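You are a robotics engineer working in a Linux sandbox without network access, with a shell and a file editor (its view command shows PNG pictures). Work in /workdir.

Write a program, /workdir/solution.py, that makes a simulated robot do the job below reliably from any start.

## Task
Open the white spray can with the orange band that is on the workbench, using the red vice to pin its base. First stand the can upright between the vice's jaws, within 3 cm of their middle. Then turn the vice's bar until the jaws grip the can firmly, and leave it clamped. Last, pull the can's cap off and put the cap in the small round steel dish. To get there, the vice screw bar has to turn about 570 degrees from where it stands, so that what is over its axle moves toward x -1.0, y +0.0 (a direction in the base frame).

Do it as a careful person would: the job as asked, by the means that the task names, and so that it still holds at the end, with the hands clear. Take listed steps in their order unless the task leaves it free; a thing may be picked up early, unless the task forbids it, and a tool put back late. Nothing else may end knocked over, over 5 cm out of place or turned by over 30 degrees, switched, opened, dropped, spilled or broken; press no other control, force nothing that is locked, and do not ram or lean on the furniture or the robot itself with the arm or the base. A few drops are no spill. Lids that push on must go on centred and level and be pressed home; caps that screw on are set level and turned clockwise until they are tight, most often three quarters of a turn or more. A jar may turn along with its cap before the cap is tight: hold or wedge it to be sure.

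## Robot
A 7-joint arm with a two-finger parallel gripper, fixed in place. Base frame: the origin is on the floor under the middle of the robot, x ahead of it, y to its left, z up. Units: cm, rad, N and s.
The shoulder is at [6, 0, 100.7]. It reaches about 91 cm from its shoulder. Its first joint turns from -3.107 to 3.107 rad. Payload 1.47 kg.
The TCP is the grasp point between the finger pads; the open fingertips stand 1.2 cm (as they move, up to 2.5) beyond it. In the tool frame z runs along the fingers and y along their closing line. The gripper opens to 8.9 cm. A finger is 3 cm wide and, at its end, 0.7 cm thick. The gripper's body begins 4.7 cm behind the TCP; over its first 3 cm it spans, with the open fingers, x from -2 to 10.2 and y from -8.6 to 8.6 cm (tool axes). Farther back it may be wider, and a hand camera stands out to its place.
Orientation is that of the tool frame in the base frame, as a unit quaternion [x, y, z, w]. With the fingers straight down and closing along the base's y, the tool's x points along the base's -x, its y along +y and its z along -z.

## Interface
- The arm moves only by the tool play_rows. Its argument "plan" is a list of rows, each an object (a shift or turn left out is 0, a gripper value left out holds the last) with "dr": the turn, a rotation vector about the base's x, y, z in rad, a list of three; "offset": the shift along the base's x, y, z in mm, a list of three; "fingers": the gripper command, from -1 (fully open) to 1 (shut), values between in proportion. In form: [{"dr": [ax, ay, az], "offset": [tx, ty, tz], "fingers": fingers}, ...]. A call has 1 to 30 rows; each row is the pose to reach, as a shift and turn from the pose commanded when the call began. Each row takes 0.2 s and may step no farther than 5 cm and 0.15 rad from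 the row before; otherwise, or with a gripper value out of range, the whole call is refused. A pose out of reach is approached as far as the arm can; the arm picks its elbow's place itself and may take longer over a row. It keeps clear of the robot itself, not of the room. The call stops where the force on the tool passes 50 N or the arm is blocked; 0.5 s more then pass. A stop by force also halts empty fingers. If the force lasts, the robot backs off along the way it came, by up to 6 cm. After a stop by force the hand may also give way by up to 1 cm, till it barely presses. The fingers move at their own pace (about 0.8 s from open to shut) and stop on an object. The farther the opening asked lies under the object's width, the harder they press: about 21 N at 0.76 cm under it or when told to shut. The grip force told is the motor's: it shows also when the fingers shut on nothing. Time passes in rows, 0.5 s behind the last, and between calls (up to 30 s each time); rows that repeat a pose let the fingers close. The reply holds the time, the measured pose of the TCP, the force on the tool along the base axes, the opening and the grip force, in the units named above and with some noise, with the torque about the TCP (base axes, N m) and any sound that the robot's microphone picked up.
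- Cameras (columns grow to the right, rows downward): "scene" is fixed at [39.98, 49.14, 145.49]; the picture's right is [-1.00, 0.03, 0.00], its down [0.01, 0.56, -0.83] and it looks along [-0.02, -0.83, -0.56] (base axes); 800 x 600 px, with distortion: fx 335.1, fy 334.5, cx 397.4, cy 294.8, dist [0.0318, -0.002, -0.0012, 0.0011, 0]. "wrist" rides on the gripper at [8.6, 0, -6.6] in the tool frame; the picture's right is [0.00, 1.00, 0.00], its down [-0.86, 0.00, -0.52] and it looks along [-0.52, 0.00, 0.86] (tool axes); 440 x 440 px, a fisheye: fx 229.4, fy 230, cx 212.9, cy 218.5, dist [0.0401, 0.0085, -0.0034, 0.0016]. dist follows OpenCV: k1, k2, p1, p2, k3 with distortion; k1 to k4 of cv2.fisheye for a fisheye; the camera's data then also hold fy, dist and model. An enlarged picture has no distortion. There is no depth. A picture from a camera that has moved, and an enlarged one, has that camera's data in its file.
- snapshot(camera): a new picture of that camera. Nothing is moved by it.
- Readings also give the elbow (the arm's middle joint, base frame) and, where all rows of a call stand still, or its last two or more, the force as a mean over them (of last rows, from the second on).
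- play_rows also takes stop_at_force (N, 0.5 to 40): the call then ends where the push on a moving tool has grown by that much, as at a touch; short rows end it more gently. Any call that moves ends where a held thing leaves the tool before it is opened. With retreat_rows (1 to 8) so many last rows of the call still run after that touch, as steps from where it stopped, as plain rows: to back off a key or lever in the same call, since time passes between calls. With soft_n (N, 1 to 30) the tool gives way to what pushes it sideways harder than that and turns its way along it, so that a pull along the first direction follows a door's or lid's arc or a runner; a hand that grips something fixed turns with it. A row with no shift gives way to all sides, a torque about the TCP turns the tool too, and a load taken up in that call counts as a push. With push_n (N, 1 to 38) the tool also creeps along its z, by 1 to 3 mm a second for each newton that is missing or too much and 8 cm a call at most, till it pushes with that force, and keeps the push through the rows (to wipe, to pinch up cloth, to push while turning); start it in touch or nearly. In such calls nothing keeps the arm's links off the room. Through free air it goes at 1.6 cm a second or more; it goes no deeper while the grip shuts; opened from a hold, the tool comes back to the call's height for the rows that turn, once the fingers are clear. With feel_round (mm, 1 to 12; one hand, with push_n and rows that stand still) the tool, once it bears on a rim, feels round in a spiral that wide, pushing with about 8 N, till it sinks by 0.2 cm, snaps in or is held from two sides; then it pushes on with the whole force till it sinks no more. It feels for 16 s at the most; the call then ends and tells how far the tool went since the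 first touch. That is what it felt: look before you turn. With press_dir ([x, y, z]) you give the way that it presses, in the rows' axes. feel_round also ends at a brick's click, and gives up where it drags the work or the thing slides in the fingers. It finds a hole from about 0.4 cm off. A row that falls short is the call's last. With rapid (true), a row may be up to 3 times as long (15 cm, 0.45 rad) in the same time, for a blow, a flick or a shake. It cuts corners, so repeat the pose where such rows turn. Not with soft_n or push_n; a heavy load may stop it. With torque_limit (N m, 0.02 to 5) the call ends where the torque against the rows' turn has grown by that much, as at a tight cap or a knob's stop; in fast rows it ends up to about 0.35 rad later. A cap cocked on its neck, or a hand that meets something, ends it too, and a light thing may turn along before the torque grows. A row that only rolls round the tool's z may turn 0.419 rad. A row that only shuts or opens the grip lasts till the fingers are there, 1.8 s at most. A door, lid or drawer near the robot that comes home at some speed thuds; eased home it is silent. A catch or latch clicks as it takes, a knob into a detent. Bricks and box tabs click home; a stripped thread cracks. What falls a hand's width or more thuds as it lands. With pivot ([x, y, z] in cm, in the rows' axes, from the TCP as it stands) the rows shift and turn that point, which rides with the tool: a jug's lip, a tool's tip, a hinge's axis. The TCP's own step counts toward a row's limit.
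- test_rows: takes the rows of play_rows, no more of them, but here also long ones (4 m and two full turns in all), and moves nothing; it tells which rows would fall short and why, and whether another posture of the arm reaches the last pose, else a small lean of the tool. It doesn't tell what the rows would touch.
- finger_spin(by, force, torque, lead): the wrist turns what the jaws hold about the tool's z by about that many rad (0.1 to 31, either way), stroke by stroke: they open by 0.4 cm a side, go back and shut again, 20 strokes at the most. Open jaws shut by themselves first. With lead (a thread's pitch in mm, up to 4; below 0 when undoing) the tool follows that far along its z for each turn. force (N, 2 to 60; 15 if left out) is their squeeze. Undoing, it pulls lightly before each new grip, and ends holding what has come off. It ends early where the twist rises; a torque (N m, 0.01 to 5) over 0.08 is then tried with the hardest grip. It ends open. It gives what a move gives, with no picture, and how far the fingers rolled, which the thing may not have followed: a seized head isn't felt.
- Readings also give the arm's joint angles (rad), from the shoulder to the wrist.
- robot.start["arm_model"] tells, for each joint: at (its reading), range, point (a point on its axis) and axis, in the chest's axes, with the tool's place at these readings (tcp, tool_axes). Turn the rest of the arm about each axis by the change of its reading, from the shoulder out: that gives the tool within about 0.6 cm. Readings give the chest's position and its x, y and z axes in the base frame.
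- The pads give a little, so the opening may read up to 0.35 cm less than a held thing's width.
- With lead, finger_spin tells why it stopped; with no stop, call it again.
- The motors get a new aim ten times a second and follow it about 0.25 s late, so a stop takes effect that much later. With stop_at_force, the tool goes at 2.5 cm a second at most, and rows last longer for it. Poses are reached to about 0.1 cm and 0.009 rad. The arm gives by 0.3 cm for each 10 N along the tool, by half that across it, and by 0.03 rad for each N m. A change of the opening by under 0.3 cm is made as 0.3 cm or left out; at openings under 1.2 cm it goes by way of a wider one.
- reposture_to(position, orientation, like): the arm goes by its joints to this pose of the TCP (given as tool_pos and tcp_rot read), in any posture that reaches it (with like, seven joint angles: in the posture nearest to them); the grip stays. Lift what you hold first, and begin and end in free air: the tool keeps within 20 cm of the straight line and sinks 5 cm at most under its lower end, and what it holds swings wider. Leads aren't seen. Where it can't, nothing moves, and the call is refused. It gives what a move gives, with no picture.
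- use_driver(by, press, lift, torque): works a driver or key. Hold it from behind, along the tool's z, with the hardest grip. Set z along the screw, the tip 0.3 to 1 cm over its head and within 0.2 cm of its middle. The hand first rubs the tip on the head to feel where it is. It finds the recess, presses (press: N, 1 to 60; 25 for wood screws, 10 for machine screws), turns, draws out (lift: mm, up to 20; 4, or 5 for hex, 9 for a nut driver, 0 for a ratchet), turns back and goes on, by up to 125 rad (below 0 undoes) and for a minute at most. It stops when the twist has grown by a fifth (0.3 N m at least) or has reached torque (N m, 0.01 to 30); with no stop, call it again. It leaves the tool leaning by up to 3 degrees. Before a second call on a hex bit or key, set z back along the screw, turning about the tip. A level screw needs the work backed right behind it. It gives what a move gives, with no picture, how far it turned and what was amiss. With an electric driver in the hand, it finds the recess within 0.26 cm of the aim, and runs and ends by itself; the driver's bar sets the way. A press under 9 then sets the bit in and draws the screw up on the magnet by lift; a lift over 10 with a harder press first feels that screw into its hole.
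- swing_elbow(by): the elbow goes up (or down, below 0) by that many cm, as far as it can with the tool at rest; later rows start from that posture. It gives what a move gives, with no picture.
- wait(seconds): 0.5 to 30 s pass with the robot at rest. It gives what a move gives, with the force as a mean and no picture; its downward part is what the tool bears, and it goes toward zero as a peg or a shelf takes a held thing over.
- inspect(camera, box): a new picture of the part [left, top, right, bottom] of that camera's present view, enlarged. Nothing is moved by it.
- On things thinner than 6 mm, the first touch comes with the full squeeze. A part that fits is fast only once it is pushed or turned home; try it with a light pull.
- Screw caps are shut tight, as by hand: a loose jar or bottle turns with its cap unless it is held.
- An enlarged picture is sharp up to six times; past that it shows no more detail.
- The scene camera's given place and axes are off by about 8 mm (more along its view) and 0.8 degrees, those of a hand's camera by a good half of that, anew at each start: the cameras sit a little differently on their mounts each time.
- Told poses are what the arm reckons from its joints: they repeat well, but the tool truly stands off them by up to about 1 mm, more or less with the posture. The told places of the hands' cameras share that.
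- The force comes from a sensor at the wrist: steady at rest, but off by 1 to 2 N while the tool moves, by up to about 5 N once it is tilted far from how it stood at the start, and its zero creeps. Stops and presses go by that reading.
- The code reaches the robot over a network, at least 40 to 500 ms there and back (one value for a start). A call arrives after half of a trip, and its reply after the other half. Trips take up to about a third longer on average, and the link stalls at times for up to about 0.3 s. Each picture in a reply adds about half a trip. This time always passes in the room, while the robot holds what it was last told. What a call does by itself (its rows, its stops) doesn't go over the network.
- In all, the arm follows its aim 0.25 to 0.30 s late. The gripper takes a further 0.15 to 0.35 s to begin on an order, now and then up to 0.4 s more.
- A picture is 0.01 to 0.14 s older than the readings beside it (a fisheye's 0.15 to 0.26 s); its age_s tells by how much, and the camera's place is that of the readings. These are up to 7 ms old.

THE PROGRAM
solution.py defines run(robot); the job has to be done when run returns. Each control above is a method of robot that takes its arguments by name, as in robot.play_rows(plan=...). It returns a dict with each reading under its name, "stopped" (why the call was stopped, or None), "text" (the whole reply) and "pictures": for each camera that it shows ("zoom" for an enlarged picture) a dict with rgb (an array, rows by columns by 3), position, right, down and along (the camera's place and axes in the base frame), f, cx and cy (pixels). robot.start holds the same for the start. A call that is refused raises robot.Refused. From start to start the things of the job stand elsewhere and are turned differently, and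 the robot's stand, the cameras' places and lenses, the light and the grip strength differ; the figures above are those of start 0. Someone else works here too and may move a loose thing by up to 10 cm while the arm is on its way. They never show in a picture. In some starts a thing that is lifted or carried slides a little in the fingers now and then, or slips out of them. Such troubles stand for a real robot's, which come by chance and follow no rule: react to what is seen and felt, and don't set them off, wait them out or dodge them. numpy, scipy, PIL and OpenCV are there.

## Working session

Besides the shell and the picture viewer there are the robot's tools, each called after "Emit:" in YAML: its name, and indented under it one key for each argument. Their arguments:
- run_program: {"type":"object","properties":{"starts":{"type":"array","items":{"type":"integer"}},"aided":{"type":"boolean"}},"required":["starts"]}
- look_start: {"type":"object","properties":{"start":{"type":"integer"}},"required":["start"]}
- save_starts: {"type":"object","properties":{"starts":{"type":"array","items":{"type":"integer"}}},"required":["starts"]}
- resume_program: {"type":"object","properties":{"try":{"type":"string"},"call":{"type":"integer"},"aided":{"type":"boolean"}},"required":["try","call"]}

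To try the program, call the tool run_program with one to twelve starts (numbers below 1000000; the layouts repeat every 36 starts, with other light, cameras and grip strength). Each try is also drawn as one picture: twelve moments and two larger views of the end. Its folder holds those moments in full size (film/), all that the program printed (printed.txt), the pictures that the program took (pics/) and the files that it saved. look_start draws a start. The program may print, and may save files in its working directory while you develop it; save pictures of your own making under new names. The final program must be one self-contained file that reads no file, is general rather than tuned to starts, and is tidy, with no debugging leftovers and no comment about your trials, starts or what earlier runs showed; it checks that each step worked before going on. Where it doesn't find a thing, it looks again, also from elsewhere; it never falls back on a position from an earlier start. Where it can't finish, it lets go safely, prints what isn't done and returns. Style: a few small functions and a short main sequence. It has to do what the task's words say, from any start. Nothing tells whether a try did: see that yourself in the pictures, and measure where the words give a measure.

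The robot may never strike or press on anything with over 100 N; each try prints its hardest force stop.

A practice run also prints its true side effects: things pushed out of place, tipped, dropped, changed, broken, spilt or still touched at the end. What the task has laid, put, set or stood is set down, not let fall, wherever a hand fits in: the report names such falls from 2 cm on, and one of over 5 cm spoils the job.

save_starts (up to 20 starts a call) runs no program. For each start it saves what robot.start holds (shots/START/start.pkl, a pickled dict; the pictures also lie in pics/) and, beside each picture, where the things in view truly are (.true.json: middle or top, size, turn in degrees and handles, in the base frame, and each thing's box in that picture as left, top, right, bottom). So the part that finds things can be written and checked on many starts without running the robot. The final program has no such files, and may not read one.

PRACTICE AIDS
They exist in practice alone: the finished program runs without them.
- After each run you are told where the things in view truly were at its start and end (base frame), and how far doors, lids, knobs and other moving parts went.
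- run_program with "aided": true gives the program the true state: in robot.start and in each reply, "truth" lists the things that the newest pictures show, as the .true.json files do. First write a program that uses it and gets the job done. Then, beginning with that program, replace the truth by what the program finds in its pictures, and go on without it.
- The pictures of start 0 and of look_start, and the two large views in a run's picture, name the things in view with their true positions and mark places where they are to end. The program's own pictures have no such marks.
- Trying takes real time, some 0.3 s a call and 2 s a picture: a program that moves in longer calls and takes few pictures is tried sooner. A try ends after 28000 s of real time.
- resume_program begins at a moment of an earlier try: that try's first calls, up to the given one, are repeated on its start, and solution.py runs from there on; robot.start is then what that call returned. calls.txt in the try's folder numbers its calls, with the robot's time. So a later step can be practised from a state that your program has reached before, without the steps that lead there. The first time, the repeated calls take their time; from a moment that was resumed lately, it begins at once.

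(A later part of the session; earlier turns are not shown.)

```bash
cd /workdir && cp main.py solution.py && python3 -c "import solution" && wc -l solution.py && cat solution.py
```

```text
716 solution.py
"""Stand the spray can in the vice, clamp it, pull its cap off and put the cap in the steel dish.

Lengths are in cm and angles in rad, in the base frame. Things are found by fitting their outlines to
pictures of the wrist camera. The place of a round thing is the middle of its top. The place of the vice
is the middle of its open gap, on the slide on which the can is to stand; its screw runs along y.
"""
from collections import namedtuple
from contextlib import suppress
from dataclasses import dataclass

import cv2
import numpy as np
from scipy.ndimage import distance_transform_edt, gaussian_filter1d, map_coordinates
from scipy.optimize import least_squares
from scipy.spatial.transform import Rotation

X, Y, Z = np.eye(3)

# The robot
SHOULDER = np.array([6, 0, 100.7])
CAMERA, CAMERA_VIEW = np.array([8.6, 0, -6.6]), np.array([-0.52, 0, 0.86])  # in the tool frame
MOUNT_SPREAD = np.array([0.5] * 3 + [0.008] * 3)  # how far the camera is apt to sit off its told pose
GRIPPER_CORNERS = [(x, side * y, z) for side in (-1, 0, 1) for x, y, z in (
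    (-1.5, 5.2, 2), (1.5, 5.2, 2), (0, 8, -2), (-2, 8.6, -4.7), (10.2, 3, -4.7), (-5, 5, -12), (-5, 5, -18))]
WRIST_END = 2.85

# The things
CAN_RADIUS, CAN_HEIGHT, CAP_HEIGHT = 3.3, 17.6, 4.6
BAND_TOP = 4.95  # where the orange band begins, under the top of the cap
DISH_RADIUS, DISH_HEIGHT, DISH_FLOOR = 4.5, 2.3, 0.4
CAP_IN_DISH = (DISH_FLOOR + CAP_HEIGHT - DISH_HEIGHT) * Z  # the cap's place, from that of the dish
SLIDE_HEIGHT = 6.2  # over the bench
HUB = np.array([0, 11.1, -1.6])  # the middle of the bar, from the place of the vice
SCREW_LEAD = 0.6 / (2 * np.pi)
VICE_BOXES = np.array([[(-8.5, -15.8, -7), (8.5, 0, -4.5)], [(-4, -15.2, -7), (4, 0, 3)],
                       [(-7.1, -9, -7), (7.1, 9, 6.3)], [(-3.3, -3.6, 0), (3.3, 3.6, 13)]])
DISH_BOX = np.array([(-4, -4, -3), (4, 4, 0)])

# The way of working
CAN_TILT, CAN_GRIP = 1.37, 8.0  # the hand's lean, and how far under the top the fingers take hold
CAP_TILT, CAP_GRIP = 0.35, 1.05
LYING_TILT, LYING_GRIP = 0.3, 5.5
CAN_SWING = 0.9  # the hand's turn from pointing away from the robot: it keeps the wrist high over the bench
OVER_BENCH, OVER_JAWS = -2.2, 8.1  # heights of the carried can's foot, from the slide
OVER_DISH = 1.4  # the height of the carried cap's edge, from the rim of the dish
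OPEN_HEIGHT = 2.6  # the least height of the tool, from that rim, at which the fingers open clear of it
HEAVY = 1.6  # N: more than the cap weighs, less than the can
TIGHT = 2.5  # N m on the bar
TRIES, SEARCHES = 12, 3  # for each step


class Setback(Exception):
    """A step did not work out."""


class Missing(Setback):
    """A thing was searched for in vain."""


def require(condition, trouble, kind=Setback):
    if not condition:
        raise kind(trouble)


def unit(vectors):
    return vectors / (np.linalg.norm(vectors, axis=-1, keepdims=True) + 1e-9)


def level(angle):
    return np.stack([np.cos(angle), np.sin(angle), np.zeros_like(angle)], -1)


def bearing(place):
    return np.arctan2(place[1] - SHOULDER[1], place[0] - SHOULDER[0])


def distance(places):
    return np.linalg.norm((places - SHOULDER)[..., :2], axis=-1)


def hand(heading, tilt):
    """The tool's orientation with the camera toward `heading` and the fingers leaning that way from straight down."""
    return Rotation.from_euler('ZYX', [heading, -tilt, np.pi])


# ------------------------------------------------------------------------------------------------ seeing

class Picture:
    """A picture of the wrist camera; `mount` is the camera's shift and turn off its told pose."""

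    def __init__(self, data, mount):
        self.data, self.mount, self.eye = data, mount, np.array(data['position'])
        r, g, b = cv2.split(cv2.GaussianBlur(np.float32(data['rgb']), (0, 0), 0.7) + 8)
        self.layers = {'red': (r - g) / 50, 'white': np.log(b) / 0.3, 'grey': np.log(b / r) / 0.2}

    def pixels(self, points, mount):
        data = self.data
        seen = (points - self.eye) @ np.transpose([data['right'], data['down'], data['along']]) - mount[:3]
        seen -= np.cross(mount[3:], seen)
        angle = np.arctan2(np.hypot(seen[..., :1], seen[..., 1:2]), seen[..., 2:])
        angle *= np.polyval([*data['dist'][::-1], 1], angle ** 2)
        return unit(seen[..., :2]) * angle * [data['f'], data['fy']] + [data['cx'], data['cy']]

    def sample(self, colour, points):
        """How much of a colour shows at these points, on a scale on which a clear edge is a step of 1."""
        pixels = self.pixels(points, self.mount)
        return map_coordinates(self.layers[colour], [pixels[..., 1], pixels[..., 0]], order=1, cval=np.nan)

    def contrast(self, colour, points, outward):
        step = self.sample(colour, points - outward) - self.sample(colour, points + outward)
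        return np.clip(np.nan_to_num(step), 0, 1)


@dataclass
class Casting:
    """A red, mirror-symmetric part. Each edge of one half is: start, end, way out of the red, number of points."""
    edges: list
    colour = 'red'

    def outline(self, places, eye):
        points = np.vstack([np.linspace(start, end, count) for start, end, _, count in self.edges])
        normals = np.vstack([[outward] * count for _, _, outward, count in self.edges])
        points, normals = (np.vstack([half, half * [-1, 1, 1]]) for half in (points, normals))
        return places[..., None, :] + points, normals


@dataclass
class Upright:
    """A standing cylinder whose outline runs along two rims, which lie so far under its top."""
    colour: str
    radius: float
    rims: tuple
    axis = Z

    def outline(self, places, eye):
        normals = level(np.linspace(0, 2 * np.pi, 48, endpoint=False))
        depth = np.where((eye - places) @ normals.T < self.radius, *self.rims)
        return places[..., None, :] + self.radius * normals - depth[..., None] * Z, normals


@dataclass
class Lying:
    """The can or cap on its side, with its top toward `axis`. The outline runs along that top, along arcs
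    across the cylinder and through points on its two sides, which lie so far from the top."""
    colour: str
    axis: np.ndarray
    arcs: tuple
    sides: np.ndarray

    def outline(self, places, eye):
        arc = CAN_RADIUS * round_axis(self.axis, eye - places, np.linspace(-1, 1, 10))
        outward = round_axis(self.axis, eye - places, np.repeat([-np.pi / 2, np.pi / 2], len(self.sides)))
        along = np.broadcast_to(self.axis, arc.shape)
        points = [-np.sign((eye - places) @ self.axis)[..., None, None] * 0.9 * arc,
                  *(arc - depth * self.axis for depth in self.arcs),
                  CAN_RADIUS * outward - np.outer(np.tile(self.sides, 2), self.axis)]
        normals = [along, *(-along for _ in self.arcs), outward]
        return places[..., None, :] + np.concatenate(points, -2), np.concatenate(normals, -2)


MOVING_JAW = Casting([
    ((0.5, 4.46, 6.22), (6.4, 4.46, 6.22), -Y, 7), ((7.06, 4.9, 6.22), (7.06, 5.5, 6.22), X, 3),
    ((4.8, 6.18, 6.22), (6.4, 6.18, 6.22), Y, 3), ((2.0, 9.12, 1.0), (2.8, 9.12, 1.0), Y, 2)])
VICE = Casting(MOVING_JAW.edges + [
    ((0.5, -4.46, 6.22), (6.4, -4.46, 6.22), Y, 7), ((7.06, -5.5, 6.22), (7.06, -4.9, 6.22), X, 3),
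    ((6.0, -6.18, 6.22), (6.4, -6.18, 6.22), -Y, 2), ((0.5, -15.15, 0.3), (3.0, -15.15, 0.3), -Y, 3),
    ((8.47, -13.3, -5.0), (8.47, -10.5, -5.0), X, 4), ((5.0, -15.73, -5.0), (6.0, -15.73, -5.0), -Y, 2)])
CAP = Upright('white', CAN_RADIUS, (0.7, 4.7))
CAP_FACE = Upright('white', 3.2, (0.4, 0.4))
LYING_CANS = [Lying('grey', axis, (BAND_TOP, CAN_HEIGHT - 0.1), np.r_[1:4:3j, 8:17:9j])
              for axis in level(np.radians(np.arange(0, 360, 5)))]
LYING_CAPS = [Lying('white', axis, (CAP_HEIGHT,), np.r_[1:4:8j]) for axis in level(np.radians(np.arange(0, 360, 10)))]
DISH = Upright('grey', DISH_RADIUS, (0, 0))

Sighting = namedtuple('Sighting', 'share place shape')


def round_axis(axis, views, angles):
    """Directions square to an axis, at these angles round it from the side that is in view."""
    side = unit(np.cross(axis, views))[..., None, :]
    return np.sin(angles)[:, None] * side + np.cos(angles)[:, None] * np.cross(side, axis)


def band_shift(picture, top, axis, contrast):
    """How far the orange band shows under its place on a can with this top and axis; infinite if not at all."""
    near_side = top + CAN_RADIUS * round_axis(axis, picture.eye - top, np.linspace(-0.6, 0.6, 9))
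    shifts = np.arange(-1.5, 4, 0.05)
    grey = picture.sample('grey', near_side[:, None] - np.outer(BAND_TOP + shifts, axis))
    orange = np.median(grey[:, :1] - np.minimum.accumulate(grey, axis=1), axis=0) > contrast
    return min(shifts[orange], default=np.inf)


def find_edges(picture, shape, place, reach):
    """The outline's points and normals, and how far along each normal the picture shows an edge (nan for none)."""
    points, normals = shape.outline(place, picture.eye)
    shifts = np.arange(-reach, reach, 0.02)
    profiles = picture.sample(shape.colour, points[:, None] + shifts[:, None] * normals[:, None])
    shift = shifts[np.nan_to_num(gaussian_filter1d(profiles, 3, order=1, mode='nearest')).argmin(1)]
    clear = picture.contrast(shape.colour, points + shift[:, None] * normals, 0.35 * normals) > 0.5
    return points, normals, np.where(clear, shift, np.nan)


def match(picture, shape, place):
    """The share of the outline that the picture shows at this place."""
    tolerance = 0.1 + 0.005 * np.linalg.norm(place - picture.eye)
    return np.mean(abs(find_edges(picture, shape, place, 2 * tolerance)[2]) < tolerance)


def edge_misses(picture, shape, place, reach):
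    """A function of place and mount: by how many pixels the outline misses the edges seen near this place."""
    points, normals, shifts = find_edges(picture, shape, place, reach)
    points, normals, shifts = (part[np.isfinite(shifts)] for part in (points, normals, shifts))
    edge = points + shifts[:, None] * normals
    pixels = picture.pixels(edge, picture.mount)
    across = unit(picture.pixels(edge + 0.1 * np.cross(normals, Z), picture.mount) - pixels)[:, ::-1] * [1, -1]
    return lambda trial, mount: np.sum((picture.pixels(points - place + trial, mount) - pixels) * across, 1)


def fit(pictures, shape, place, unknowns, reaches=(0.8, 0.5, 0.4)):
    """Lay the outline on the edges by varying the first `unknowns` of x, y, z and the six numbers of the mount."""
    for reach in reaches:
        values = np.r_[place, pictures[0].mount]
        views = [edge_misses(picture, shape, place, reach) for picture in pictures]

        def residuals(free):
            trial, mount = np.split(np.r_[free, values[unknowns:]], [3])
            return np.concatenate([misses(trial, mount) for misses in views] + [0.5 * mount / MOUNT_SPREAD])

        values[:unknowns] = least_squares(residuals, values[:unknowns], loss='cauchy', f_scale=2 * reach,
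                                          x_scale=np.r_[1, 1, 1, MOUNT_SPREAD][:unknowns]).x
        place = np.clip(values[:3], place - 10, place + 10)  # too few edges would let the outline run off
        for picture in pictures:
            picture.mount = values[3:]
    return place


def likely_places(pictures, shape, grid, least):
    """Up to six places of the grid, well apart, at which the outline has most contrast."""
    scores = np.zeros(len(grid))
    for picture in pictures:
        for first in range(0, len(grid), 1000):
            points, normals = (part[..., ::2, :] for part in shape.outline(grid[first:first + 1000], picture.eye))
            scores[first:first + 1000] += picture.contrast(shape.colour, points, 0.6 * normals).mean(1) / len(pictures)
    places = []
    while scores.max() > least and len(places) < 6:
        places.append(grid[scores.argmax()])
        scores[np.linalg.norm(grid - places[-1], axis=1) < 2.5] = 0
    return places


def spot(pictures, shapes, around, reach, rise=0, least=0.6):
    """Sightings of any of the shapes, best first, up to `reach` beside a place and `rise` over or under it."""
    span = np.arange(-reach, reach + 0.1, 0.5)
    heights = np.linspace(-rise, rise, 2 * int(np.ceil(rise / 2)) + 1)
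    grid = around + np.stack(np.meshgrid(span, span, heights), -1).reshape(-1, 3)
    found = []
    for shape in shapes:
        for guess in likely_places(pictures, shape, grid, 0.7 * least):
            place = fit(pictures, shape, guess, 3 if rise else 2)
            share = min(match(picture, shape, place) for picture in pictures)
            if share >= least and np.all(abs(place - around) < np.add([reach, reach, rise], 1)):
                found.append(Sighting(share, place, shape))
    distinct = []
    for seen in sorted(found, key=lambda seen: -seen.share):
        if all(np.linalg.norm(seen.place - better.place) > 2 for better in distinct):
            distinct.append(seen)
    return distinct


# ------------------------------------------------------------------------------------------------ moving

class Arm:
    """The robot, its latest readings, and what the program has learnt about it."""

    def __init__(self, robot):
        self.robot, self.state = robot, robot.start
        self.mount = np.zeros(6)
        self.clear_height = SHOULDER[2] + 25
        self.gripping, self.grasp_pose = False, None

    @property
    def position(self):
        return np.array(self.state['tool_pos'], float)

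    @property
    def rotation(self):
        return Rotation.from_quat(self.state['tcp_rot'])

    @property
    def wrist(self):
        return self.state['joint angles'][6]

    @property
    def holding(self):
        return self.gripping and self.state['grip_width'] > 4

    def glide(self, shift, turn, count, **stops):
        """Shift and turn the tool in `count` even rows. Return whether one of the given stops ended that."""
        count = max(1, int(np.ceil(count)))
        for done in range(0, count, 30):
            plan = [{'offset': (10 * shift * row / count).tolist(), 'dr': (turn * row / count).tolist()}
                    for row in range(1, min(30, count - done) + 1)]
            self.state = self.robot.play_rows(plan=plan, **stops)
            if self.state['stopped']:
                require(stops and 'left the tool' not in self.state['stopped'], self.state['stopped'])
                return True
        return False

    def move(self, position, rotation=None, step=3.0, **stops):
        """Go straight to a pose. Return whether one of the given stops ended that."""
        held, shift = self.holding, position - self.position
        turn = np.zeros(3) if rotation is None else (rotation * self.rotation.inv()).as_rotvec()
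        stopped = self.glide(shift, turn, max(np.linalg.norm(shift) / step, np.linalg.norm(turn) / 0.12), **stops)
        require(self.holding or not held, 'the held thing left the tool')
        require(stopped or np.linalg.norm(position - self.position) < 1, 'a pose is out of reach')
        return stopped
< truncated lines 319-377 >
...and clear of the gripper's body."""
    return place - rotation.apply(0.7 * Z)


def grasp(arm, place):
    """Feel the way down to a place in the can or cap, take hold of it and pull it straight up."""
    position = hold_at(place, arm.rotation)
    require(not arm.move(position, stop_at_force=5), 'the fingers met something on the way down')
    arm.grasp_pose = position, arm.rotation
    arm.fingers(1)
    require(arm.holding and abs(arm.state['grip_width'] - 2 * CAN_RADIUS) < 0.45, 'the fingers missed their hold')
    width = arm.state['grip_width']
    require(not arm.move(position + 4 * Z, step=0.4, stop_at_force=40), 'what is held does not come free')
    require(arm.state['grip_width'] > width - 0.25, 'the load hangs by its edge')


def pick(arm, top, rotation, depth, rise=0):
    """Take hold `depth` under the top of the cap, after a last look at it, and lift. Return the weight.

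    That look tells the height only if it is from straight above; `rise` is by how much it may then correct it."""
    arm.move(arm.above(top), rotation)
    arm.move(hold_at(top, rotation) + 4 * Z)
    seen = spot([arm.look()], [CAP], top, 1, rise, least=0.5)
    require(seen, 'what was to be picked up is no longer there')
    arm.move(hold_at(seen[0].place, rotation) + 3 * Z)
    unloaded = arm.rest(1)['wrist_force'][2]
    grasp(arm, seen[0].place - depth * Z)
    return unloaded - arm.state['wrist_force'][2]


def pick_lying(arm, place, axis):
    """Take hold of a lying can or cap at a place on its axis, with the hand leaning outward if that is far off."""
    outward = axis * np.copysign(1, axis @ level(bearing(place)))
    lean = np.interp(distance(place), [62, 78], [0, 0.5]) * level(bearing(place) - np.pi / 2)
    rotation = Rotation.from_rotvec(lean) * hand(np.arctan2(outward[1], outward[0]), 0)
    arm.move(arm.above(place), rotation)
    arm.move(place - rotation.apply(8 * Z))
    grasp(arm, place)


def touch_down(arm, position):
    """Lower the load until it bears on something. Return how far over the given position the tool is then."""
    require(arm.move(position - 1.2 * Z, step=0.3, stop_at_force=3.5), 'the load finds nothing to stand on')
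    return arm.position[2] - position[2]


def release(arm):
    """Open the fingers a little, draw them off upward, and open them fully."""
    arm.fingers(-0.75 if arm.holding else -1)
    lift = np.clip(arm.clear_height - arm.position[2], 0, 12)
    arm.glide(lift * Z, np.zeros(3), lift)
    arm.fingers(-1)
    arm.move(arm.above(arm.position), hand(arm.rotation.as_euler('ZYX')[0], CAP_TILT))


def let_go(arm):
    """Put what is held back where it was taken from, and get the open hand clear."""
    arm.rest(1)
    if arm.holding:
        position, rotation = arm.grasp_pose
        height = max(arm.position[2], position[2] + 4) + 2.5
        with suppress(Setback):
            arm.move(np.r_[arm.position[:2], height])
            arm.move(np.r_[position[:2], height], rotation, stop_at_force=5)
            touch_down(arm, position)
    release(arm)


# ----------------------------------------------------------------------------------------------- finding

def survey(arm, shapes, height, rise):
    """Look down from one spot after another, and yield the places at which one of the shapes seems to be."""
    for angle in (-0.6, -1.0, -0.15):
        for radius in (50, 68, 34):
            picture = arm.look_down(SHOULDER + radius * level(angle))
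            sightings = spot([picture], shapes, np.r_[picture.eye[:2], height], 35, rise, least=0.55)
            yield from [seen.place for seen in sightings if distance(seen.place) > 26][:2]


def find(arm, shapes, height, rise=0, banded=False):
    """Search for a thing whose top is at this height, and make sure of it from close by. None if it is not seen."""
    for guess in survey(arm, shapes, height, rise):
        pictures = arm.look_from_both_sides(guess)
        for seen in spot(pictures, shapes, guess, 6, rise):
            if not banded or any(band_shift(picture, seen.place, seen.shape.axis, 1.3) < 1.3 for picture in pictures):
                return seen
    return None


def find_vice(arm):
    """Search for the vice. Views of it from all round give its place and how the camera sits on its mount."""
    arm.unfold()
    for guess in survey(arm, [VICE], SHOULDER[2] - 8, 8):
        pictures = [arm.look_at(guess + 5 * Z, 24, hand(heading, tilt))
                    for heading, tilt in ((-1.4, 0.54), (0, -0.05), (1.4, 0.54), (0, 0.54))]
        vice = fit(pictures, VICE, guess, 9, reaches=(2, 1, 0.5, 0.4))
        if np.mean([match(picture, VICE, vice) for picture in pictures]) > 0.75:
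            arm.mount, arm.clear_height = pictures[0].mount, vice[2] + CAN_HEIGHT + 7.5
            arm.move(arm.above(arm.position))
            return vice
    raise Missing('the vice is not to be seen')


def find_dish(arm, vice):
    dish = find(arm, [DISH], vice[2] - SLIDE_HEIGHT + DISH_HEIGHT)
    require(dish, 'the dish is not to be seen', Missing)
    return dish.place


def bare_spot(arm, bench):
    """The middle of the largest bare patch of the bench at an easy distance from the robot."""
    picture = arm.look_down(SHOULDER + 53 * level(-0.7))
    grid = np.r_[picture.eye[:2], bench] + np.stack(np.mgrid[-30:31, -30:31, :1], -1)[:, :, 0]
    tint = picture.sample('grey', grid)
    room = distance_transform_edt(abs(tint - np.median(tint[15:-15, 15:-15])) < 0.8)
    return grid.reshape(-1, 3)[np.argmax(room * (abs(distance(grid) - 53) < 3))]


def check_vice(arm, vice):
    """Make sure that the can stands upright in the middle of the jaws. Return how far these have closed."""
    pictures = [arm.look_down(vice)]
    require(spot(pictures, [CAP], vice + CAN_HEIGHT * Z, 1, rise=0.5), 'the can does not stand in the vice')
    jaw = spot(pictures, [MOVING_JAW], vice, 2, least=0.4)
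    require(jaw, 'the moving jaw is not to be seen')
    return vice[1] - jaw[0].place[1]


def holds_cap(arm, dish):
    """Whether the dish is still at its place, with the cap standing or lying in it."""
    pictures = arm.look_from_both_sides(dish)
    cap = (spot(pictures, [CAP_FACE, CAP], dish + CAP_IN_DISH, 0.5, least=0.55)
           or spot(pictures, LYING_CAPS, dish + CAP_IN_DISH + (CAN_RADIUS - CAP_HEIGHT) * Z, 2, least=0.75))
    return cap and spot(pictures, [DISH], dish, 0.5, least=0.3)


# ----------------------------------------------------------------------------------------------- the job

def fetch_can(arm, can, place):
    """Lay a lying can down at a nearer place."""
    middle = can.place - CAN_HEIGHT / 2 * can.shape.axis
    hold = min((middle + along * can.shape.axis for along in (-4, 0, 4)), key=distance)
    pick_lying(arm, hold, can.shape.axis)
    laid = hold_at(hold - middle + place + CAN_RADIUS * Z, arm.rotation)
    arm.move(laid + 9 * Z)
    touch_down(arm, laid)
    release(arm)


def right_can(arm, vice):
    """Stand a can that has fallen over back on the bench."""
    bench = vice[2] - SLIDE_HEIGHT
    for _ in range(3):
        can = find(arm, LYING_CANS, bench + CAN_RADIUS, banded=True)
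        require(can, 'the can is not to be seen', Missing)
        place = bare_spot(arm, bench)
        hold = can.place - LYING_GRIP * can.shape.axis
        if distance(hold) < 60:
            break
        fetch_can(arm, can, place)
    rotation = hand(np.arctan2(can.shape.axis[1], can.shape.axis[0]), -LYING_TILT)
    arm.move(hold_at(hold, rotation) + 9 * Z, rotation)
    grasp(arm, hold)
    arm.move(place + 19 * Z)
    arm.roll(-arm.wrist, 0.12)
    arm.move(place + 19 * Z, hand(bearing(place), np.pi / 2 - LYING_TILT))
    touch_down(arm, place + (CAN_HEIGHT - LYING_GRIP) * Z)
    release(arm)


def can_way(x, y):
    """Places for the can's foot, from that of the vice: low over the bench, and then up the vice's sloping back."""
    if y > -CAN_RADIUS:
        return [(x, y, OVER_JAWS)]
    way = [(0, -20, OVER_BENCH), (0, -19.5, 1.5), (0, -10.5, OVER_JAWS)]
    return way if y < -20 else [(x, -20, OVER_BENCH), *way]


def carry_can(arm, foot):
    """Feel the way to a place for the can's foot, allowing for how far it is seen to have slid in the fingers."""
    slid = band_shift(arm.look(), arm.position - hold_at(-CAN_GRIP * Z, arm.rotation), Z, 3)
    require(slid < 2.3, 'the can has slid far down in the fingers')
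    rotation = hand(bearing(foot) + CAN_SWING, CAN_TILT)
    position = hold_at(foot + (CAN_HEIGHT - CAN_GRIP + slid) * Z, rotation)
    require(not arm.move(position, rotation, step=0.5, stop_at_force=3), 'the can catches on something')


def seat_can(arm, vice):
    """Lower the can into the gap, trying again a little aside if it comes down on a jaw."""
    for aside in (0, 0.35, -0.35):
        carry_can(arm, vice + [0, aside, OVER_JAWS])
        over_gap = arm.position
        touch_down(arm, hold_at(vice + [0, aside, CAN_HEIGHT - CAN_GRIP], arm.rotation))
        if over_gap[2] - arm.position[2] > 6 or spot([arm.look()], [CAP_FACE], vice + CAN_HEIGHT * Z, 0.5):
            return
        arm.move(over_gap)
    raise Setback('the can does not go between the jaws')


def stand_can(arm, vice):
    """Stand the can between the jaws."""
    can = find(arm, [CAP], vice[2] + CAN_HEIGHT - SLIDE_HEIGHT / 2, rise=SLIDE_HEIGHT / 2, banded=True)
    if not can:
        right_can(arm, vice)
        raise Setback('the can had fallen over')
    pick(arm, can.place, stance(can.place - CAN_GRIP * Z, CAN_TILT, vice + VICE_BOXES[:-1], CAN_SWING, 0.35), CAN_GRIP)
    for foot in can_way(*(can.place - vice)[:2]):
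        carry_can(arm, vice + foot)
    seat_can(arm, vice)
    release(arm)
    check_vice(arm, vice)


def fork_bar(arm, hub):
    """Wind the wrist back by half a turn and slide the open fingers over the bar, one on each side of the hub."""
    for angle in (-np.pi, np.pi / 2):
        arm.move(hub + 4.5 * Y)
        arm.roll(angle, 0.4)
        if not arm.move(hub + 0.3 * Y, stop_at_force=5):
            return
    raise Setback('the fingers do not get round the bar')


def drive_bar(arm):
    """Turn the bar as far as the wrist goes, in small steps once it resists. Return whether it is tight."""
    idle, resists = arm.state['ft_torque'][1], False
    while arm.wrist < WRIST_END - 0.05:
        if not resists:
            resists = arm.roll(WRIST_END - arm.wrist, 0.08, SCREW_LEAD, torque_limit=0.6)
        elif arm.state['ft_torque'][1] - idle > TIGHT and arm.rest(3)['ft_torque'][1] - idle > 0.9 * TIGHT:
            return True
        else:
            arm.roll(0.035, 0.02)
    return False


def tighten(arm, hub):
    for stroke in range(5):
        fork_bar(arm, hub - stroke * np.pi * SCREW_LEAD * Y)
        tight = drive_bar(arm)
        arm.roll(-1.1, 0.2)  # off the bar, into the middle of the fork's free play
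        if tight:
            return
    raise Setback('the bar does not get tight')


def clamp_can(arm, vice):
    """Turn the bar until the jaws grip the can."""
    hub = vice + HUB - check_vice(arm, vice) * Y
    before_hub, facing = hub + 14 * Y, hand(-np.pi / 2, np.pi / 2)
    overhead = arm.above(before_hub), hand(-1.0, 0.6)
    arm.move(*overhead)
    arm.move(before_hub, facing)
    wrist = arm.wrist
    try:
        arm.roll(-np.pi / 2, 0.4)
        tighten(arm, hub)
    finally:
        arm.move(before_hub)
        arm.roll(wrist - arm.wrist, 0.4)
        arm.move(*overhead)
        arm.unfold()
    require(check_vice(arm, vice) > 0.5, 'the jaws have not closed on the can')


def take_cap(arm, vice, dish, cap):
    """Pull the cap off the can or, if it is not seen there, pick it up from wherever it stands or lies."""
    bench = vice[2] - SLIDE_HEIGHT
    cap = cap or find(arm, [CAP], bench + CAP_HEIGHT + SLIDE_HEIGHT / 2, rise=SLIDE_HEIGHT / 2)
    if cap:
        rotation = stance(cap.place, CAP_TILT, [*(vice + VICE_BOXES), dish + DISH_BOX])
        require(pick(arm, cap.place, rotation, CAP_GRIP, rise=0.5) < HEAVY, 'the can came along with the cap')
    else:
        cap = find(arm, LYING_CAPS, bench + CAN_RADIUS)
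        require(cap, 'the cap is not to be seen', Missing)
        pick_lying(arm, cap.place - CAP_HEIGHT / 2 * cap.shape.axis, cap.shape.axis)


def carry_to_dish(arm, vice, dish):
    """Bring the cap down beside the vice and on over the dish, even if that has been moved. Return the dish's place."""
    for _ in range(3):
        rotation = stance(dish + CAP_IN_DISH, CAP_TILT, vice + VICE_BOXES)
        hover = hold_at(dish + (OVER_DISH + CAP_HEIGHT - CAP_GRIP) * Z, rotation)
        if min(clearances(np.linspace(arm.position, hover), vice + VICE_BOXES)) < 9:
            back = (vice - dish) * [1, 1, 0]
            beside_vice = hover + max(0, np.linalg.norm(back) - 24) * unit(back)
            arm.move(arm.above(arm.position))
            arm.move(arm.above(beside_vice), rotation)
            arm.move(beside_vice)
        arm.move(hover, rotation)
        seen = spot([arm.look()], [DISH], dish, 0.5, least=0.3)
        if seen and np.linalg.norm(seen[0].place - dish) < 0.7:
            return seen[0].place
        arm.move(arm.above(dish))
        dish = find_dish(arm, vice)
    raise Setback('the dish is not under the cap')


def place_cap(arm, dish):
    """Set the cap down in the dish, and let go of it with the fingertips out of the dish."""
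    seated = hold_at(dish + CAP_IN_DISH - CAP_GRIP * Z, arm.rotation)
    require(touch_down(arm, seated) < 2.2, 'the cap does not come to rest in the dish')
    arm.move(arm.position + max(0, dish[2] + OPEN_HEIGHT - arm.position[2]) * Z)
    release(arm)
    require(holds_cap(arm, dish), 'the cap is not in the dish')


def move_cap(arm, vice):
    """Pull the cap off and put it in the dish."""
    dish = find_dish(arm, vice)
    on_can = spot([arm.look_down(vice)], [CAP], vice + (CAN_HEIGHT + 0.5) * Z, 2, rise=1)
    if not on_can and holds_cap(arm, dish):
        return
    take_cap(arm, vice, dish, on_can[0] if on_can else None)
    place_cap(arm, carry_to_dish(arm, vice, dish))


def persist(step, arm, *known):
    """Do a step, beginning it afresh after each setback."""
    troubles = []
    while len(troubles) < TRIES and troubles.count(Missing) < SEARCHES:
        try:
            if troubles:
                let_go(arm)
            return step(arm, *known)
        except (Setback, arm.robot.Refused) as trouble:
            print(f'{step.__name__}: {trouble}')
            troubles.append(type(trouble))
    raise Setback(f'{step.__name__} failed {len(troubles)} times.')


def run(robot):
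    arm, steps = Arm(robot), [stand_can, clamp_can, move_cap]
    try:
        vice = persist(find_vice, arm)
        while steps:
            persist(steps[0], arm, vice)
            steps.pop(0)
        print('Done: the can is clamped in the vice and its cap is in the dish.')
    except Setback as trouble:
        with suppress(Setback, robot.Refused):
            let_go(arm)
        print(trouble, 'Not done:', *(step.__doc__ for step in steps))
```

Emit:
run_program:
  starts: [156,157,158,159,160,161,162,163,164,165,166,167]

```text
start 156: the program ran to its end; ended at 310 s after 154 calls; force stops 0; side effects: none; picture: runs/032_start156/film.png
truly, at the start (base frame, cm): brake cleaner can middle [57.0, -38.0, 96.1], turned 0.0 degrees; vice jaw middle [57.0, -2.8, 95.0], slid to 7.2 (shut 0.0, open 8.0); vice screw bar middle [57.0, 4.7, 92.6], turned to 4320.0 degrees (shut 0.0, open 200.0); sample dish middle [44.4, -36.0, 89.1], turned 110.0 degrees
truly, at the end (base frame, cm): brake cleaner can middle [57.1, -6.7, 102.3], turned 27.0 degrees; vice jaw middle [57.0, -3.7, 95.0], slid to 6.26 (shut 0.0, open 8.0); vice screw bar middle [57.0, 3.8, 92.6], turned to 3753.6 degrees (shut 0.0, open 200.0); sample dish middle [44.4, -36.0, 89.1], turned 110.0 degrees; lid middle [44.4, -35.9, 90.7], turned -9.0 degrees
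truly, parts that move: vice jaw slides from 0 (shut) to 80 (open) mm: 72 at the start, 62.6 to 72 on the way, 62.6 at the end; vice screw bar turns from 0 (shut) to 200 (open) degrees: 4320 at the start, 3753.5 to 4320 on the way, 3753.6 at the end; keys drawer slides from 0 (shut) to 408 (open) mm: 0 at the start, 0 to 0 on the way, 0 at the end; springs drawer slides from 0 (shut) to 408 (open) mm: 0 at the start, 0 to 0 on the way, 0 at the end
Done: the can is clamped in the vice and its cap is in the dish.

start 157: the program ran to its end; ended at 268 s after 149 calls; force stops 0; side effects: none; picture: runs/032_start157/film.png
truly, at the start (base frame, cm): brake cleaner can middle [52.0, -38.0, 96.1], turned 0.0 degrees; vice jaw middle [52.0, -2.8, 95.0], slid to 7.2 (shut 0.0, open 8.0); vice screw bar middle [52.0, 4.7, 92.6], turned to 4320.0 degrees (shut 0.0, open 200.0); sample dish middle [38.6, -55.2, 89.1], turned 71.0 degrees; lid middle [52.0, -38.0, 103.3], turned 0.0 degrees
truly, at the end (base frame, cm): brake cleaner can middle [52.1, -6.7, 102.3], turned 27.0 degrees; vice jaw middle [52.0, -3.7, 95.0], slid to 6.26 (shut 0.0, open 8.0); vice screw bar middle [52.0, 3.8, 92.6], turned to 3753.6 degrees (shut 0.0, open 200.0); sample dish middle [38.6, -55.2, 89.1], turned 71.0 degrees; lid middle [38.7, -55.2, 90.7], turned -25.0 degrees; bottom left small parts cabinet drawer middle [-5.4, -81.0, 132.9], slid to 0.0 (shut 0.0, open 12.5); third left small parts cabinet drawer middle [-5.4, -81.0, 140.2], slid to 0.0 (shut 0.0, open 12.5)
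truly, parts that move: vice jaw slides from 0 (shut) to 80 (open) mm: 72 at the start, 62.6 to 72 on the way, 62.6 at the end; vice screw bar turns from 0 (shut) to 200 (open) degrees: 4320 at the start, 3753.6 to 4320 on the way, 3753.6 at the end; keys drawer slides from 0 (shut) to 408 (open) mm: 0 at the start, 0 to 0 on the way, 0 at the end; springs drawer slides from 0 (shut) to 408 (open) mm: 0 at the start, 0 to 0 on the way, 0 at the end; third left small parts cabinet drawer slides from 0 (shut) to 125 (open) mm: 0 at the start, 0 to 0 on the way, 0 at the end; bottom left small parts cabinet drawer slides from 0 (shut) to 125 (open) mm: 0 at the start, 0 to 0 on the way, 0 at the end
Done: the can is clamped in the vice and its cap is in the dish.

start 158: the program ran to its end; ended at 283 s after 152 calls; force stops 0; side effects: none; picture: runs/032_start158/film.png
truly, at the start (base frame, cm): brake cleaner can middle [47.0, -38.0, 96.1], turned 0.0 degrees; vice jaw middle [47.0, -2.8, 95.0], slid to 7.2 (shut 0.0, open 8.0); vice screw bar middle [47.0, 4.7, 92.6], turned to 4320.0 degrees (shut 0.0, open 200.0); sample dish middle [40.8, -26.8, 89.1], turned -51.0 degrees
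truly, at the end (base frame, cm): brake cleaner can middle [47.1, -6.7, 102.3], turned 27.0 degrees; vice jaw middle [47.0, -3.7, 95.0], slid to 6.26 (shut 0.0, open 8.0); vice screw bar middle [47.0, 3.8, 92.6], turned to 3753.8 degrees (shut 0.0, open 200.0); sample dish middle [40.8, -26.8, 89.1], turned -51.0 degrees; lid middle [40.8, -26.7, 90.7], turned -59.0 degrees
truly, parts that move: vice jaw slides from 0 (shut) to 80 (open) mm: 72 at the start, 62.6 to 72 on the way, 62.6 at the end; vice screw bar turns from 0 (shut) to 200 (open) degrees: 4320 at the start, 3753.7 to 4320 on the way, 3753.8 at the end; keys drawer slides from 0 (shut) to 408 (open) mm: 0 at the start, 0 to 0 on the way, 0 at the end; springs drawer slides from 0 (shut) to 408 (open) mm: 0 at the start, 0 to 0 on the way, 0 at the end
Done: the can is clamped in the vice and its cap is in the dish.

start 159: the program ran to its end; ended at 276 s after 153 calls; force stops 0; side effects: none; picture: runs/032_start159/film.png
truly, at the start (base frame, cm): brake cleaner can middle [52.0, -38.0, 96.1], turned 0.0 degrees; vice jaw middle [52.0, -2.8, 95.0], slid to 7.2 (shut 0.0, open 8.0); vice screw bar middle [52.0, 4.7, 92.6], turned to 4320.0 degrees (shut 0.0, open 200.0); sample dish middle [39.1, -46.4, 89.1], turned 103.0 degrees; lid middle [52.0, -38.0, 103.3], turned 0.0 degrees
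truly, at the end (base frame, cm): brake cleaner can middle [52.2, -6.7, 102.3], turned 27.0 degrees; vice jaw middle [52.0, -3.7, 95.0], slid to 6.26 (shut 0.0, open 8.0); vice screw bar middle [52.0, 3.8, 92.6], turned to 3753.8 degrees (shut 0.0, open 200.0); sample dish middle [39.1, -46.4, 89.1], turned 103.0 degrees; lid middle [39.2, -46.4, 90.7], turned -20.0 degrees
truly, parts that move: vice jaw slides from 0 (shut) to 80 (open) mm: 72 at the start, 62.6 to 72 on the way, 62.6 at the end; vice screw bar turns from 0 (shut) to 200 (open) degrees: 4320 at the start, 3753.7 to 4320 on the way, 3753.8 at the end; keys drawer slides from 0 (shut) to 408 (open) mm: 0 at the start, 0 to 0 on the way, 0 at the end; springs drawer slides from 0 (shut) to 408 (open) mm: 0 at the start, 0 to 0 on the way, 0 at the end
Done: the can is clamped in the vice and its cap is in the dish.

start 160: the program ran to its end; ended at 312 s after 153 calls; force stops 0; side effects: none; picture: runs/032_start160/film.png
truly, at the start (base frame, cm): brake cleaner can middle [47.0, -33.0, 96.1], turned 0.0 degrees; vice jaw middle [47.0, 2.2, 95.0], slid to 7.2 (shut 0.0, open 8.0); vice screw bar middle [47.0, 9.7, 92.6], turned to 4320.0 degrees (shut 0.0, open 200.0); sample dish middle [35.0, -30.6, 89.1], turned 162.0 degrees
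truly, at the end (base frame, cm): brake cleaner can middle [47.2, -1.7, 102.3], turned 45.0 degrees; vice jaw middle [47.0, 1.3, 95.0], slid to 6.26 (shut 0.0, open 8.0); vice screw bar middle [47.0, 8.8, 92.6], turned to 3753.8 degrees (shut 0.0, open 200.0); sample dish middle [35.0, -30.6, 89.1], turned 162.0 degrees; lid middle [35.0, -30.7, 90.7], turned 3.0 degrees
truly, parts that move: vice jaw slides from 0 (shut) to 80 (open) mm: 72 at the start, 62.6 to 72 on the way, 62.6 at the end; vice screw bar turns from 0 (shut) to 200 (open) degrees: 4320 at the start, 3753.8 to 4320 on the way, 3753.8 at the end; keys drawer slides from 0 (shut) to 408 (open) mm: 0 at the start, 0 to 0 on the way, 0 at the end; springs drawer slides from 0 (shut) to 408 (open) mm: 0 at the start, 0 to 0 on the way, 0 at the end
Done: the can is clamped in the vice and its cap is in the dish.

start 161: the program ran to its end; ended at 597 s after 373 calls; force stops 0; side effects: none; picture: runs/032_start161/film.png
truly, at the start (base frame, cm): brake cleaner can middle [57.0, -38.0, 96.1], turned 0.0 degrees; vice jaw middle [57.0, -2.8, 95.0], slid to 7.2 (shut 0.0, open 8.0); vice screw bar middle [57.0, 4.7, 92.6], turned to 4320.0 degrees (shut 0.0, open 200.0); sample dish middle [44.5, -57.4, 89.1], turned -111.0 degrees
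truly, at the end (base frame, cm): brake cleaner can middle [57.2, -6.7, 102.3], turned 27.0 degrees; vice jaw middle [57.0, -3.7, 95.0], slid to 6.26 (shut 0.0, open 8.0); vice screw bar middle [57.0, 3.8, 92.6], turned to 3753.4 degrees (shut 0.0, open 200.0); sample dish middle [44.2, -57.1, 89.1], turned -111.0 degrees; lid middle [44.1, -56.8, 90.7], turned 44.0 degrees; third left small parts cabinet drawer middle [-0.5, -81.0, 140.2], slid to 0.0 (shut 0.0, open 12.5)
truly, parts that move: vice jaw slides from 0 (shut) to 80 (open) mm: 72 at the start, 62.6 to 72 on the way, 62.6 at the end; vice screw bar turns from 0 (shut) to 200 (open) degrees: 4320 at the start, 3753.4 to 4320 on the way, 3753.4 at the end; keys drawer slides from 0 (shut) to 408 (open) mm: 0 at the start, 0 to 0 on the way, 0 at the end; springs drawer slides from 0 (shut) to 408 (open) mm: 0 at the start, 0 to 0 on the way, 0 at the end; bottom left small parts cabinet drawer slides from 0 (shut) to 125 (open) mm: 0 at the start, 0 to 0 on the way, 0 at the end; third left small parts cabinet drawer slides from 0 (shut) to 125 (open) mm: 0 at the start, 0 to 0 on the way, 0 at the end; inserts drawer slides from 0 (shut) to 408 (open) mm: 0 at the start, 0 to 0 on the way, 0 at the end
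move_cap: stopped in row 8: the held thing left the tool; the commanded pose is now the measured one
move_cap: the cap is not in the dish
move_cap: the cap is not in the dish
move_cap: stopped in row 8: the held thing left the tool; the commanded pose is now the measured one
move_cap: the cap is not in the dish
Done: the can is clamped in the vice and its cap is in the dish.

start 162: the program ran to its end; ended at 317 s after 153 calls; force stops 0; side effects: none; picture: runs/032_start162/film.png
truly, at the start (base frame, cm): brake cleaner can middle [51.2, -45.7, 96.1], turned 90.0 degrees; vice jaw middle [52.0, -2.8, 95.0], slid to 7.2 (shut 0.0, open 8.0); vice screw bar middle [52.0, 4.7, 92.6], turned to 4320.0 degrees (shut 0.0, open 200.0); sample dish middle [38.4, -53.1, 89.1], turned 140.0 degrees; lid middle [51.2, -45.7, 103.3], turned 90.0 degrees
truly, at the end (base frame, cm): brake cleaner can middle [52.1, -6.7, 102.3], turned 135.0 degrees; vice jaw middle [52.0, -3.7, 95.0], slid to 6.26 (shut 0.0, open 8.0); vice screw bar middle [52.0, 3.8, 92.6], turned to 3753.7 degrees (shut 0.0, open 200.0); sample dish middle [38.4, -53.1, 89.1], turned 140.0 degrees; lid middle [38.5, -53.1, 90.7], turned 87.0 degrees; bottom left small parts cabinet drawer middle [-5.4, -81.0, 132.9], slid to 0.0 (shut 0.0, open 12.5)
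truly, parts that move: vice jaw slides from 0 (shut) to 80 (open) mm: 72 at the start, 62.6 to 72 on the way, 62.6 at the end; vice screw bar turns from 0 (shut) to 200 (open) degrees: 4320 at the start, 3753.7 to 4320 on the way, 3753.7 at the end; keys drawer slides from 0 (shut) to 408 (open) mm: 0 at the start, 0 to 0 on the way, 0 at the end; springs drawer slides from 0 (shut) to 408 (open) mm: 0 at the start, 0 to 0 on the way, 0 at the end; bottom left small parts cabinet drawer slides from 0 (shut) to 125 (open) mm: 0 at the start, 0 to 0 on the way, 0 at the end
Done: the can is clamped in the vice and its cap is in the dish.

start 163: the program ran to its end; ended at 264 s after 150 calls; force stops 0; side effects: none; picture: runs/032_start163/film.png
truly, at the start (base frame, cm): brake cleaner can middle [52.0, -38.0, 96.1], turned 0.0 degrees; vice jaw middle [52.0, -2.8, 95.0], slid to 7.2 (shut 0.0, open 8.0); vice screw bar middle [52.0, 4.7, 92.6], turned to 4320.0 degrees (shut 0.0, open 200.0); sample dish middle [41.7, -51.8, 89.1], turned -157.0 degrees; lid middle [52.0, -38.0, 103.3], turned 0.0 degrees
truly, at the end (base frame, cm): brake cleaner can middle [52.0, -6.7, 102.3], turned 27.0 degrees; vice jaw middle [52.0, -3.7, 95.0], slid to 6.26 (shut 0.0, open 8.0); vice screw bar middle [52.0, 3.8, 92.6], turned to 3753.5 degrees (shut 0.0, open 200.0); sample dish middle [41.7, -51.8, 89.1], turned -157.0 degrees; lid middle [41.7, -51.9, 90.7], turned -21.0 degrees
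truly, parts that move: vice jaw slides from 0 (shut) to 80 (open) mm: 72 at the start, 62.6 to 72 on the way, 62.6 at the end; vice screw bar turns from 0 (shut) to 200 (open) degrees: 4320 at the start, 3753.4 to 4320 on the way, 3753.5 at the end; keys drawer slides from 0 (shut) to 408 (open) mm: 0 at the start, 0 to 0 on the way, 0 at the end; springs drawer slides from 0 (shut) to 408 (open) mm: 0 at the start, 0 to 0 on the way, 0 at the end
Done: the can is clamped in the vice and its cap is in the dish.

start 164: the program ran to its end; ended at 302 s after 154 calls; force stops 0; side effects: none; picture: runs/032_start164/film.png
truly, at the start (base frame, cm): brake cleaner can middle [52.0, -38.0, 96.1], turned 0.0 degrees; vice jaw middle [52.0, -2.8, 95.0], slid to 7.2 (shut 0.0, open 8.0); vice screw bar middle [52.0, 4.7, 92.6], turned to 4320.0 degrees (shut 0.0, open 200.0); sample dish middle [34.0, -25.1, 89.1], turned 179.0 degrees
truly, at the end (base frame, cm): brake cleaner can middle [52.1, -6.7, 102.3], turned 27.0 degrees; vice jaw middle [52.0, -3.7, 95.0], slid to 6.26 (shut 0.0, open 8.0); vice screw bar middle [52.0, 3.8, 92.6], turned to 3753.4 degrees (shut 0.0, open 200.0); sample dish middle [34.0, -25.2, 89.1], turned 179.0 degrees; lid middle [34.1, -25.1, 90.7], turned -8.0 degrees
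truly, parts that move: vice jaw slides from 0 (shut) to 80 (open) mm: 72 at the start, 62.6 to 72 on the way, 62.6 at the end; vice screw bar turns from 0 (shut) to 200 (open) degrees: 4320 at the start, 3753.4 to 4320 on the way, 3753.4 at the end; keys drawer slides from 0 (shut) to 408 (open) mm: 0 at the start, 0 to 0 on the way, 0 at the end; springs drawer slides from 0 (shut) to 408 (open) mm: 0 at the start, 0 to 0 on the way, 0 at the end
Done: the can is clamped in the vice and its cap is in the dish.

start 165: the program ran to its end; ended at 384 s after 183 calls; force stops 0; side effects: none; picture: runs/032_start165/film.png
truly, at the start (base frame, cm): brake cleaner can middle [57.0, -38.0, 96.1], turned 0.0 degrees; vice jaw middle [57.0, -2.8, 95.0], slid to 7.2 (shut 0.0, open 8.0); vice screw bar middle [57.0, 4.7, 92.6], turned to 4320.0 degrees (shut 0.0, open 200.0); sample dish middle [42.6, -19.4, 89.1], turned 62.0 degrees
truly, at the end (base frame, cm): brake cleaner can middle [57.1, -6.7, 102.3], turned 27.0 degrees; vice jaw middle [57.0, -3.7, 95.0], slid to 6.26 (shut 0.0, open 8.0); vice screw bar middle [57.0, 3.8, 92.6], turned to 3753.6 degrees (shut 0.0, open 200.0); sample dish middle [42.6, -19.4, 89.1], turned 62.0 degrees; lid middle [42.7, -19.4, 90.7], turned 6.0 degrees
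truly, parts that move: vice jaw slides from 0 (shut) to 80 (open) mm: 72 at the start, 62.6 to 72 on the way, 62.6 at the end; vice screw bar turns from 0 (shut) to 200 (open) degrees: 4320 at the start, 3753.6 to 4320 on the way, 3753.6 at the end; keys drawer slides from 0 (shut) to 408 (open) mm: 0 at the start, 0 to 0 on the way, 0 at the end; springs drawer slides from 0 (shut) to 408 (open) mm: 0 at the start, 0 to 0 on the way, 0 at the end
stand_can: the can has slid far down in the fingers
Done: the can is clamped in the vice and its cap is in the dish.

start 166: the program ran to its end; ended at 289 s after 149 calls; force stops 0; side effects: none; picture: runs/032_start166/film.png
truly, at the start (base frame, cm): brake cleaner can middle [47.0, -43.0, 96.1], turned 0.0 degrees; vice jaw middle [47.0, -7.8, 95.0], slid to 7.2 (shut 0.0, open 8.0); vice screw bar middle [47.0, -0.3, 92.6], turned to 4320.0 degrees (shut 0.0, open 200.0); sample dish middle [32.0, -35.6, 89.1], turned 24.0 degrees; lid middle [47.0, -43.0, 103.3], turned 0.0 degrees
truly, at the end (base frame, cm): brake cleaner can middle [47.0, -11.7, 102.3], turned 27.0 degrees; vice jaw middle [47.0, -8.7, 95.0], slid to 6.26 (shut 0.0, open 8.0); vice screw bar middle [47.0, -1.2, 92.6], turned to 3753.5 degrees (shut 0.0, open 200.0); sample dish middle [32.1, -35.7, 89.1], turned 24.0 degrees; lid middle [32.1, -35.7, 90.7], turned -12.0 degrees
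truly, parts that move: vice jaw slides from 0 (shut) to 80 (open) mm: 72 at the start, 62.6 to 72 on the way, 62.6 at the end; vice screw bar turns from 0 (shut) to 200 (open) degrees: 4320 at the start, 3753.4 to 4320 on the way, 3753.5 at the end; keys drawer slides from 0 (shut) to 408 (open) mm: 0 at the start, 0 to 0 on the way, 0 at the end; springs drawer slides from 0 (shut) to 408 (open) mm: 0 at the start, 0 to 0 on the way, 0 at the end
Done: the can is clamped in the vice and its cap is in the dish.

start 167: the program ran to its end; ended at 243 s after 140 calls; force stops 0; side effects: none; picture: runs/032_start167/film.png
truly, at the start (base frame, cm): brake cleaner can middle [52.0, -43.0, 96.1], turned 0.0 degrees; vice jaw middle [52.0, -7.8, 95.0], slid to 7.2 (shut 0.0, open 8.0); vice screw bar middle [52.0, -0.3, 92.6], turned to 4320.0 degrees (shut 0.0, open 200.0); sample dish middle [42.1, -53.0, 89.1], turned 96.0 degrees
truly, at the end (base frame, cm): brake cleaner can middle [52.1, -11.7, 102.3], turned 27.0 degrees; vice jaw middle [52.0, -8.7, 95.0], slid to 6.26 (shut 0.0, open 8.0); vice screw bar middle [52.0, -1.2, 92.6], turned to 3753.7 degrees (shut 0.0, open 200.0); sample dish middle [42.1, -53.0, 89.1], turned 96.0 degrees; lid middle [42.2, -53.1, 90.7], turned -15.0 degrees
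truly, parts that move: vice jaw slides from 0 (shut) to 80 (open) mm: 72 at the start, 62.6 to 72 on the way, 62.6 at the end; vice screw bar turns from 0 (shut) to 200 (open) degrees: 4320 at the start, 3753.7 to 4320 on the way, 3753.7 at the end; keys drawer slides from 0 (shut) to 408 (open) mm: 0 at the start, 0 to 0 on the way, 0 at the end; springs drawer slides from 0 (shut) to 408 (open) mm: 0 at the start, 0 to 0 on the way, 0 at the end
Done: the can is clamped in the vice and its cap is in the dish.
```

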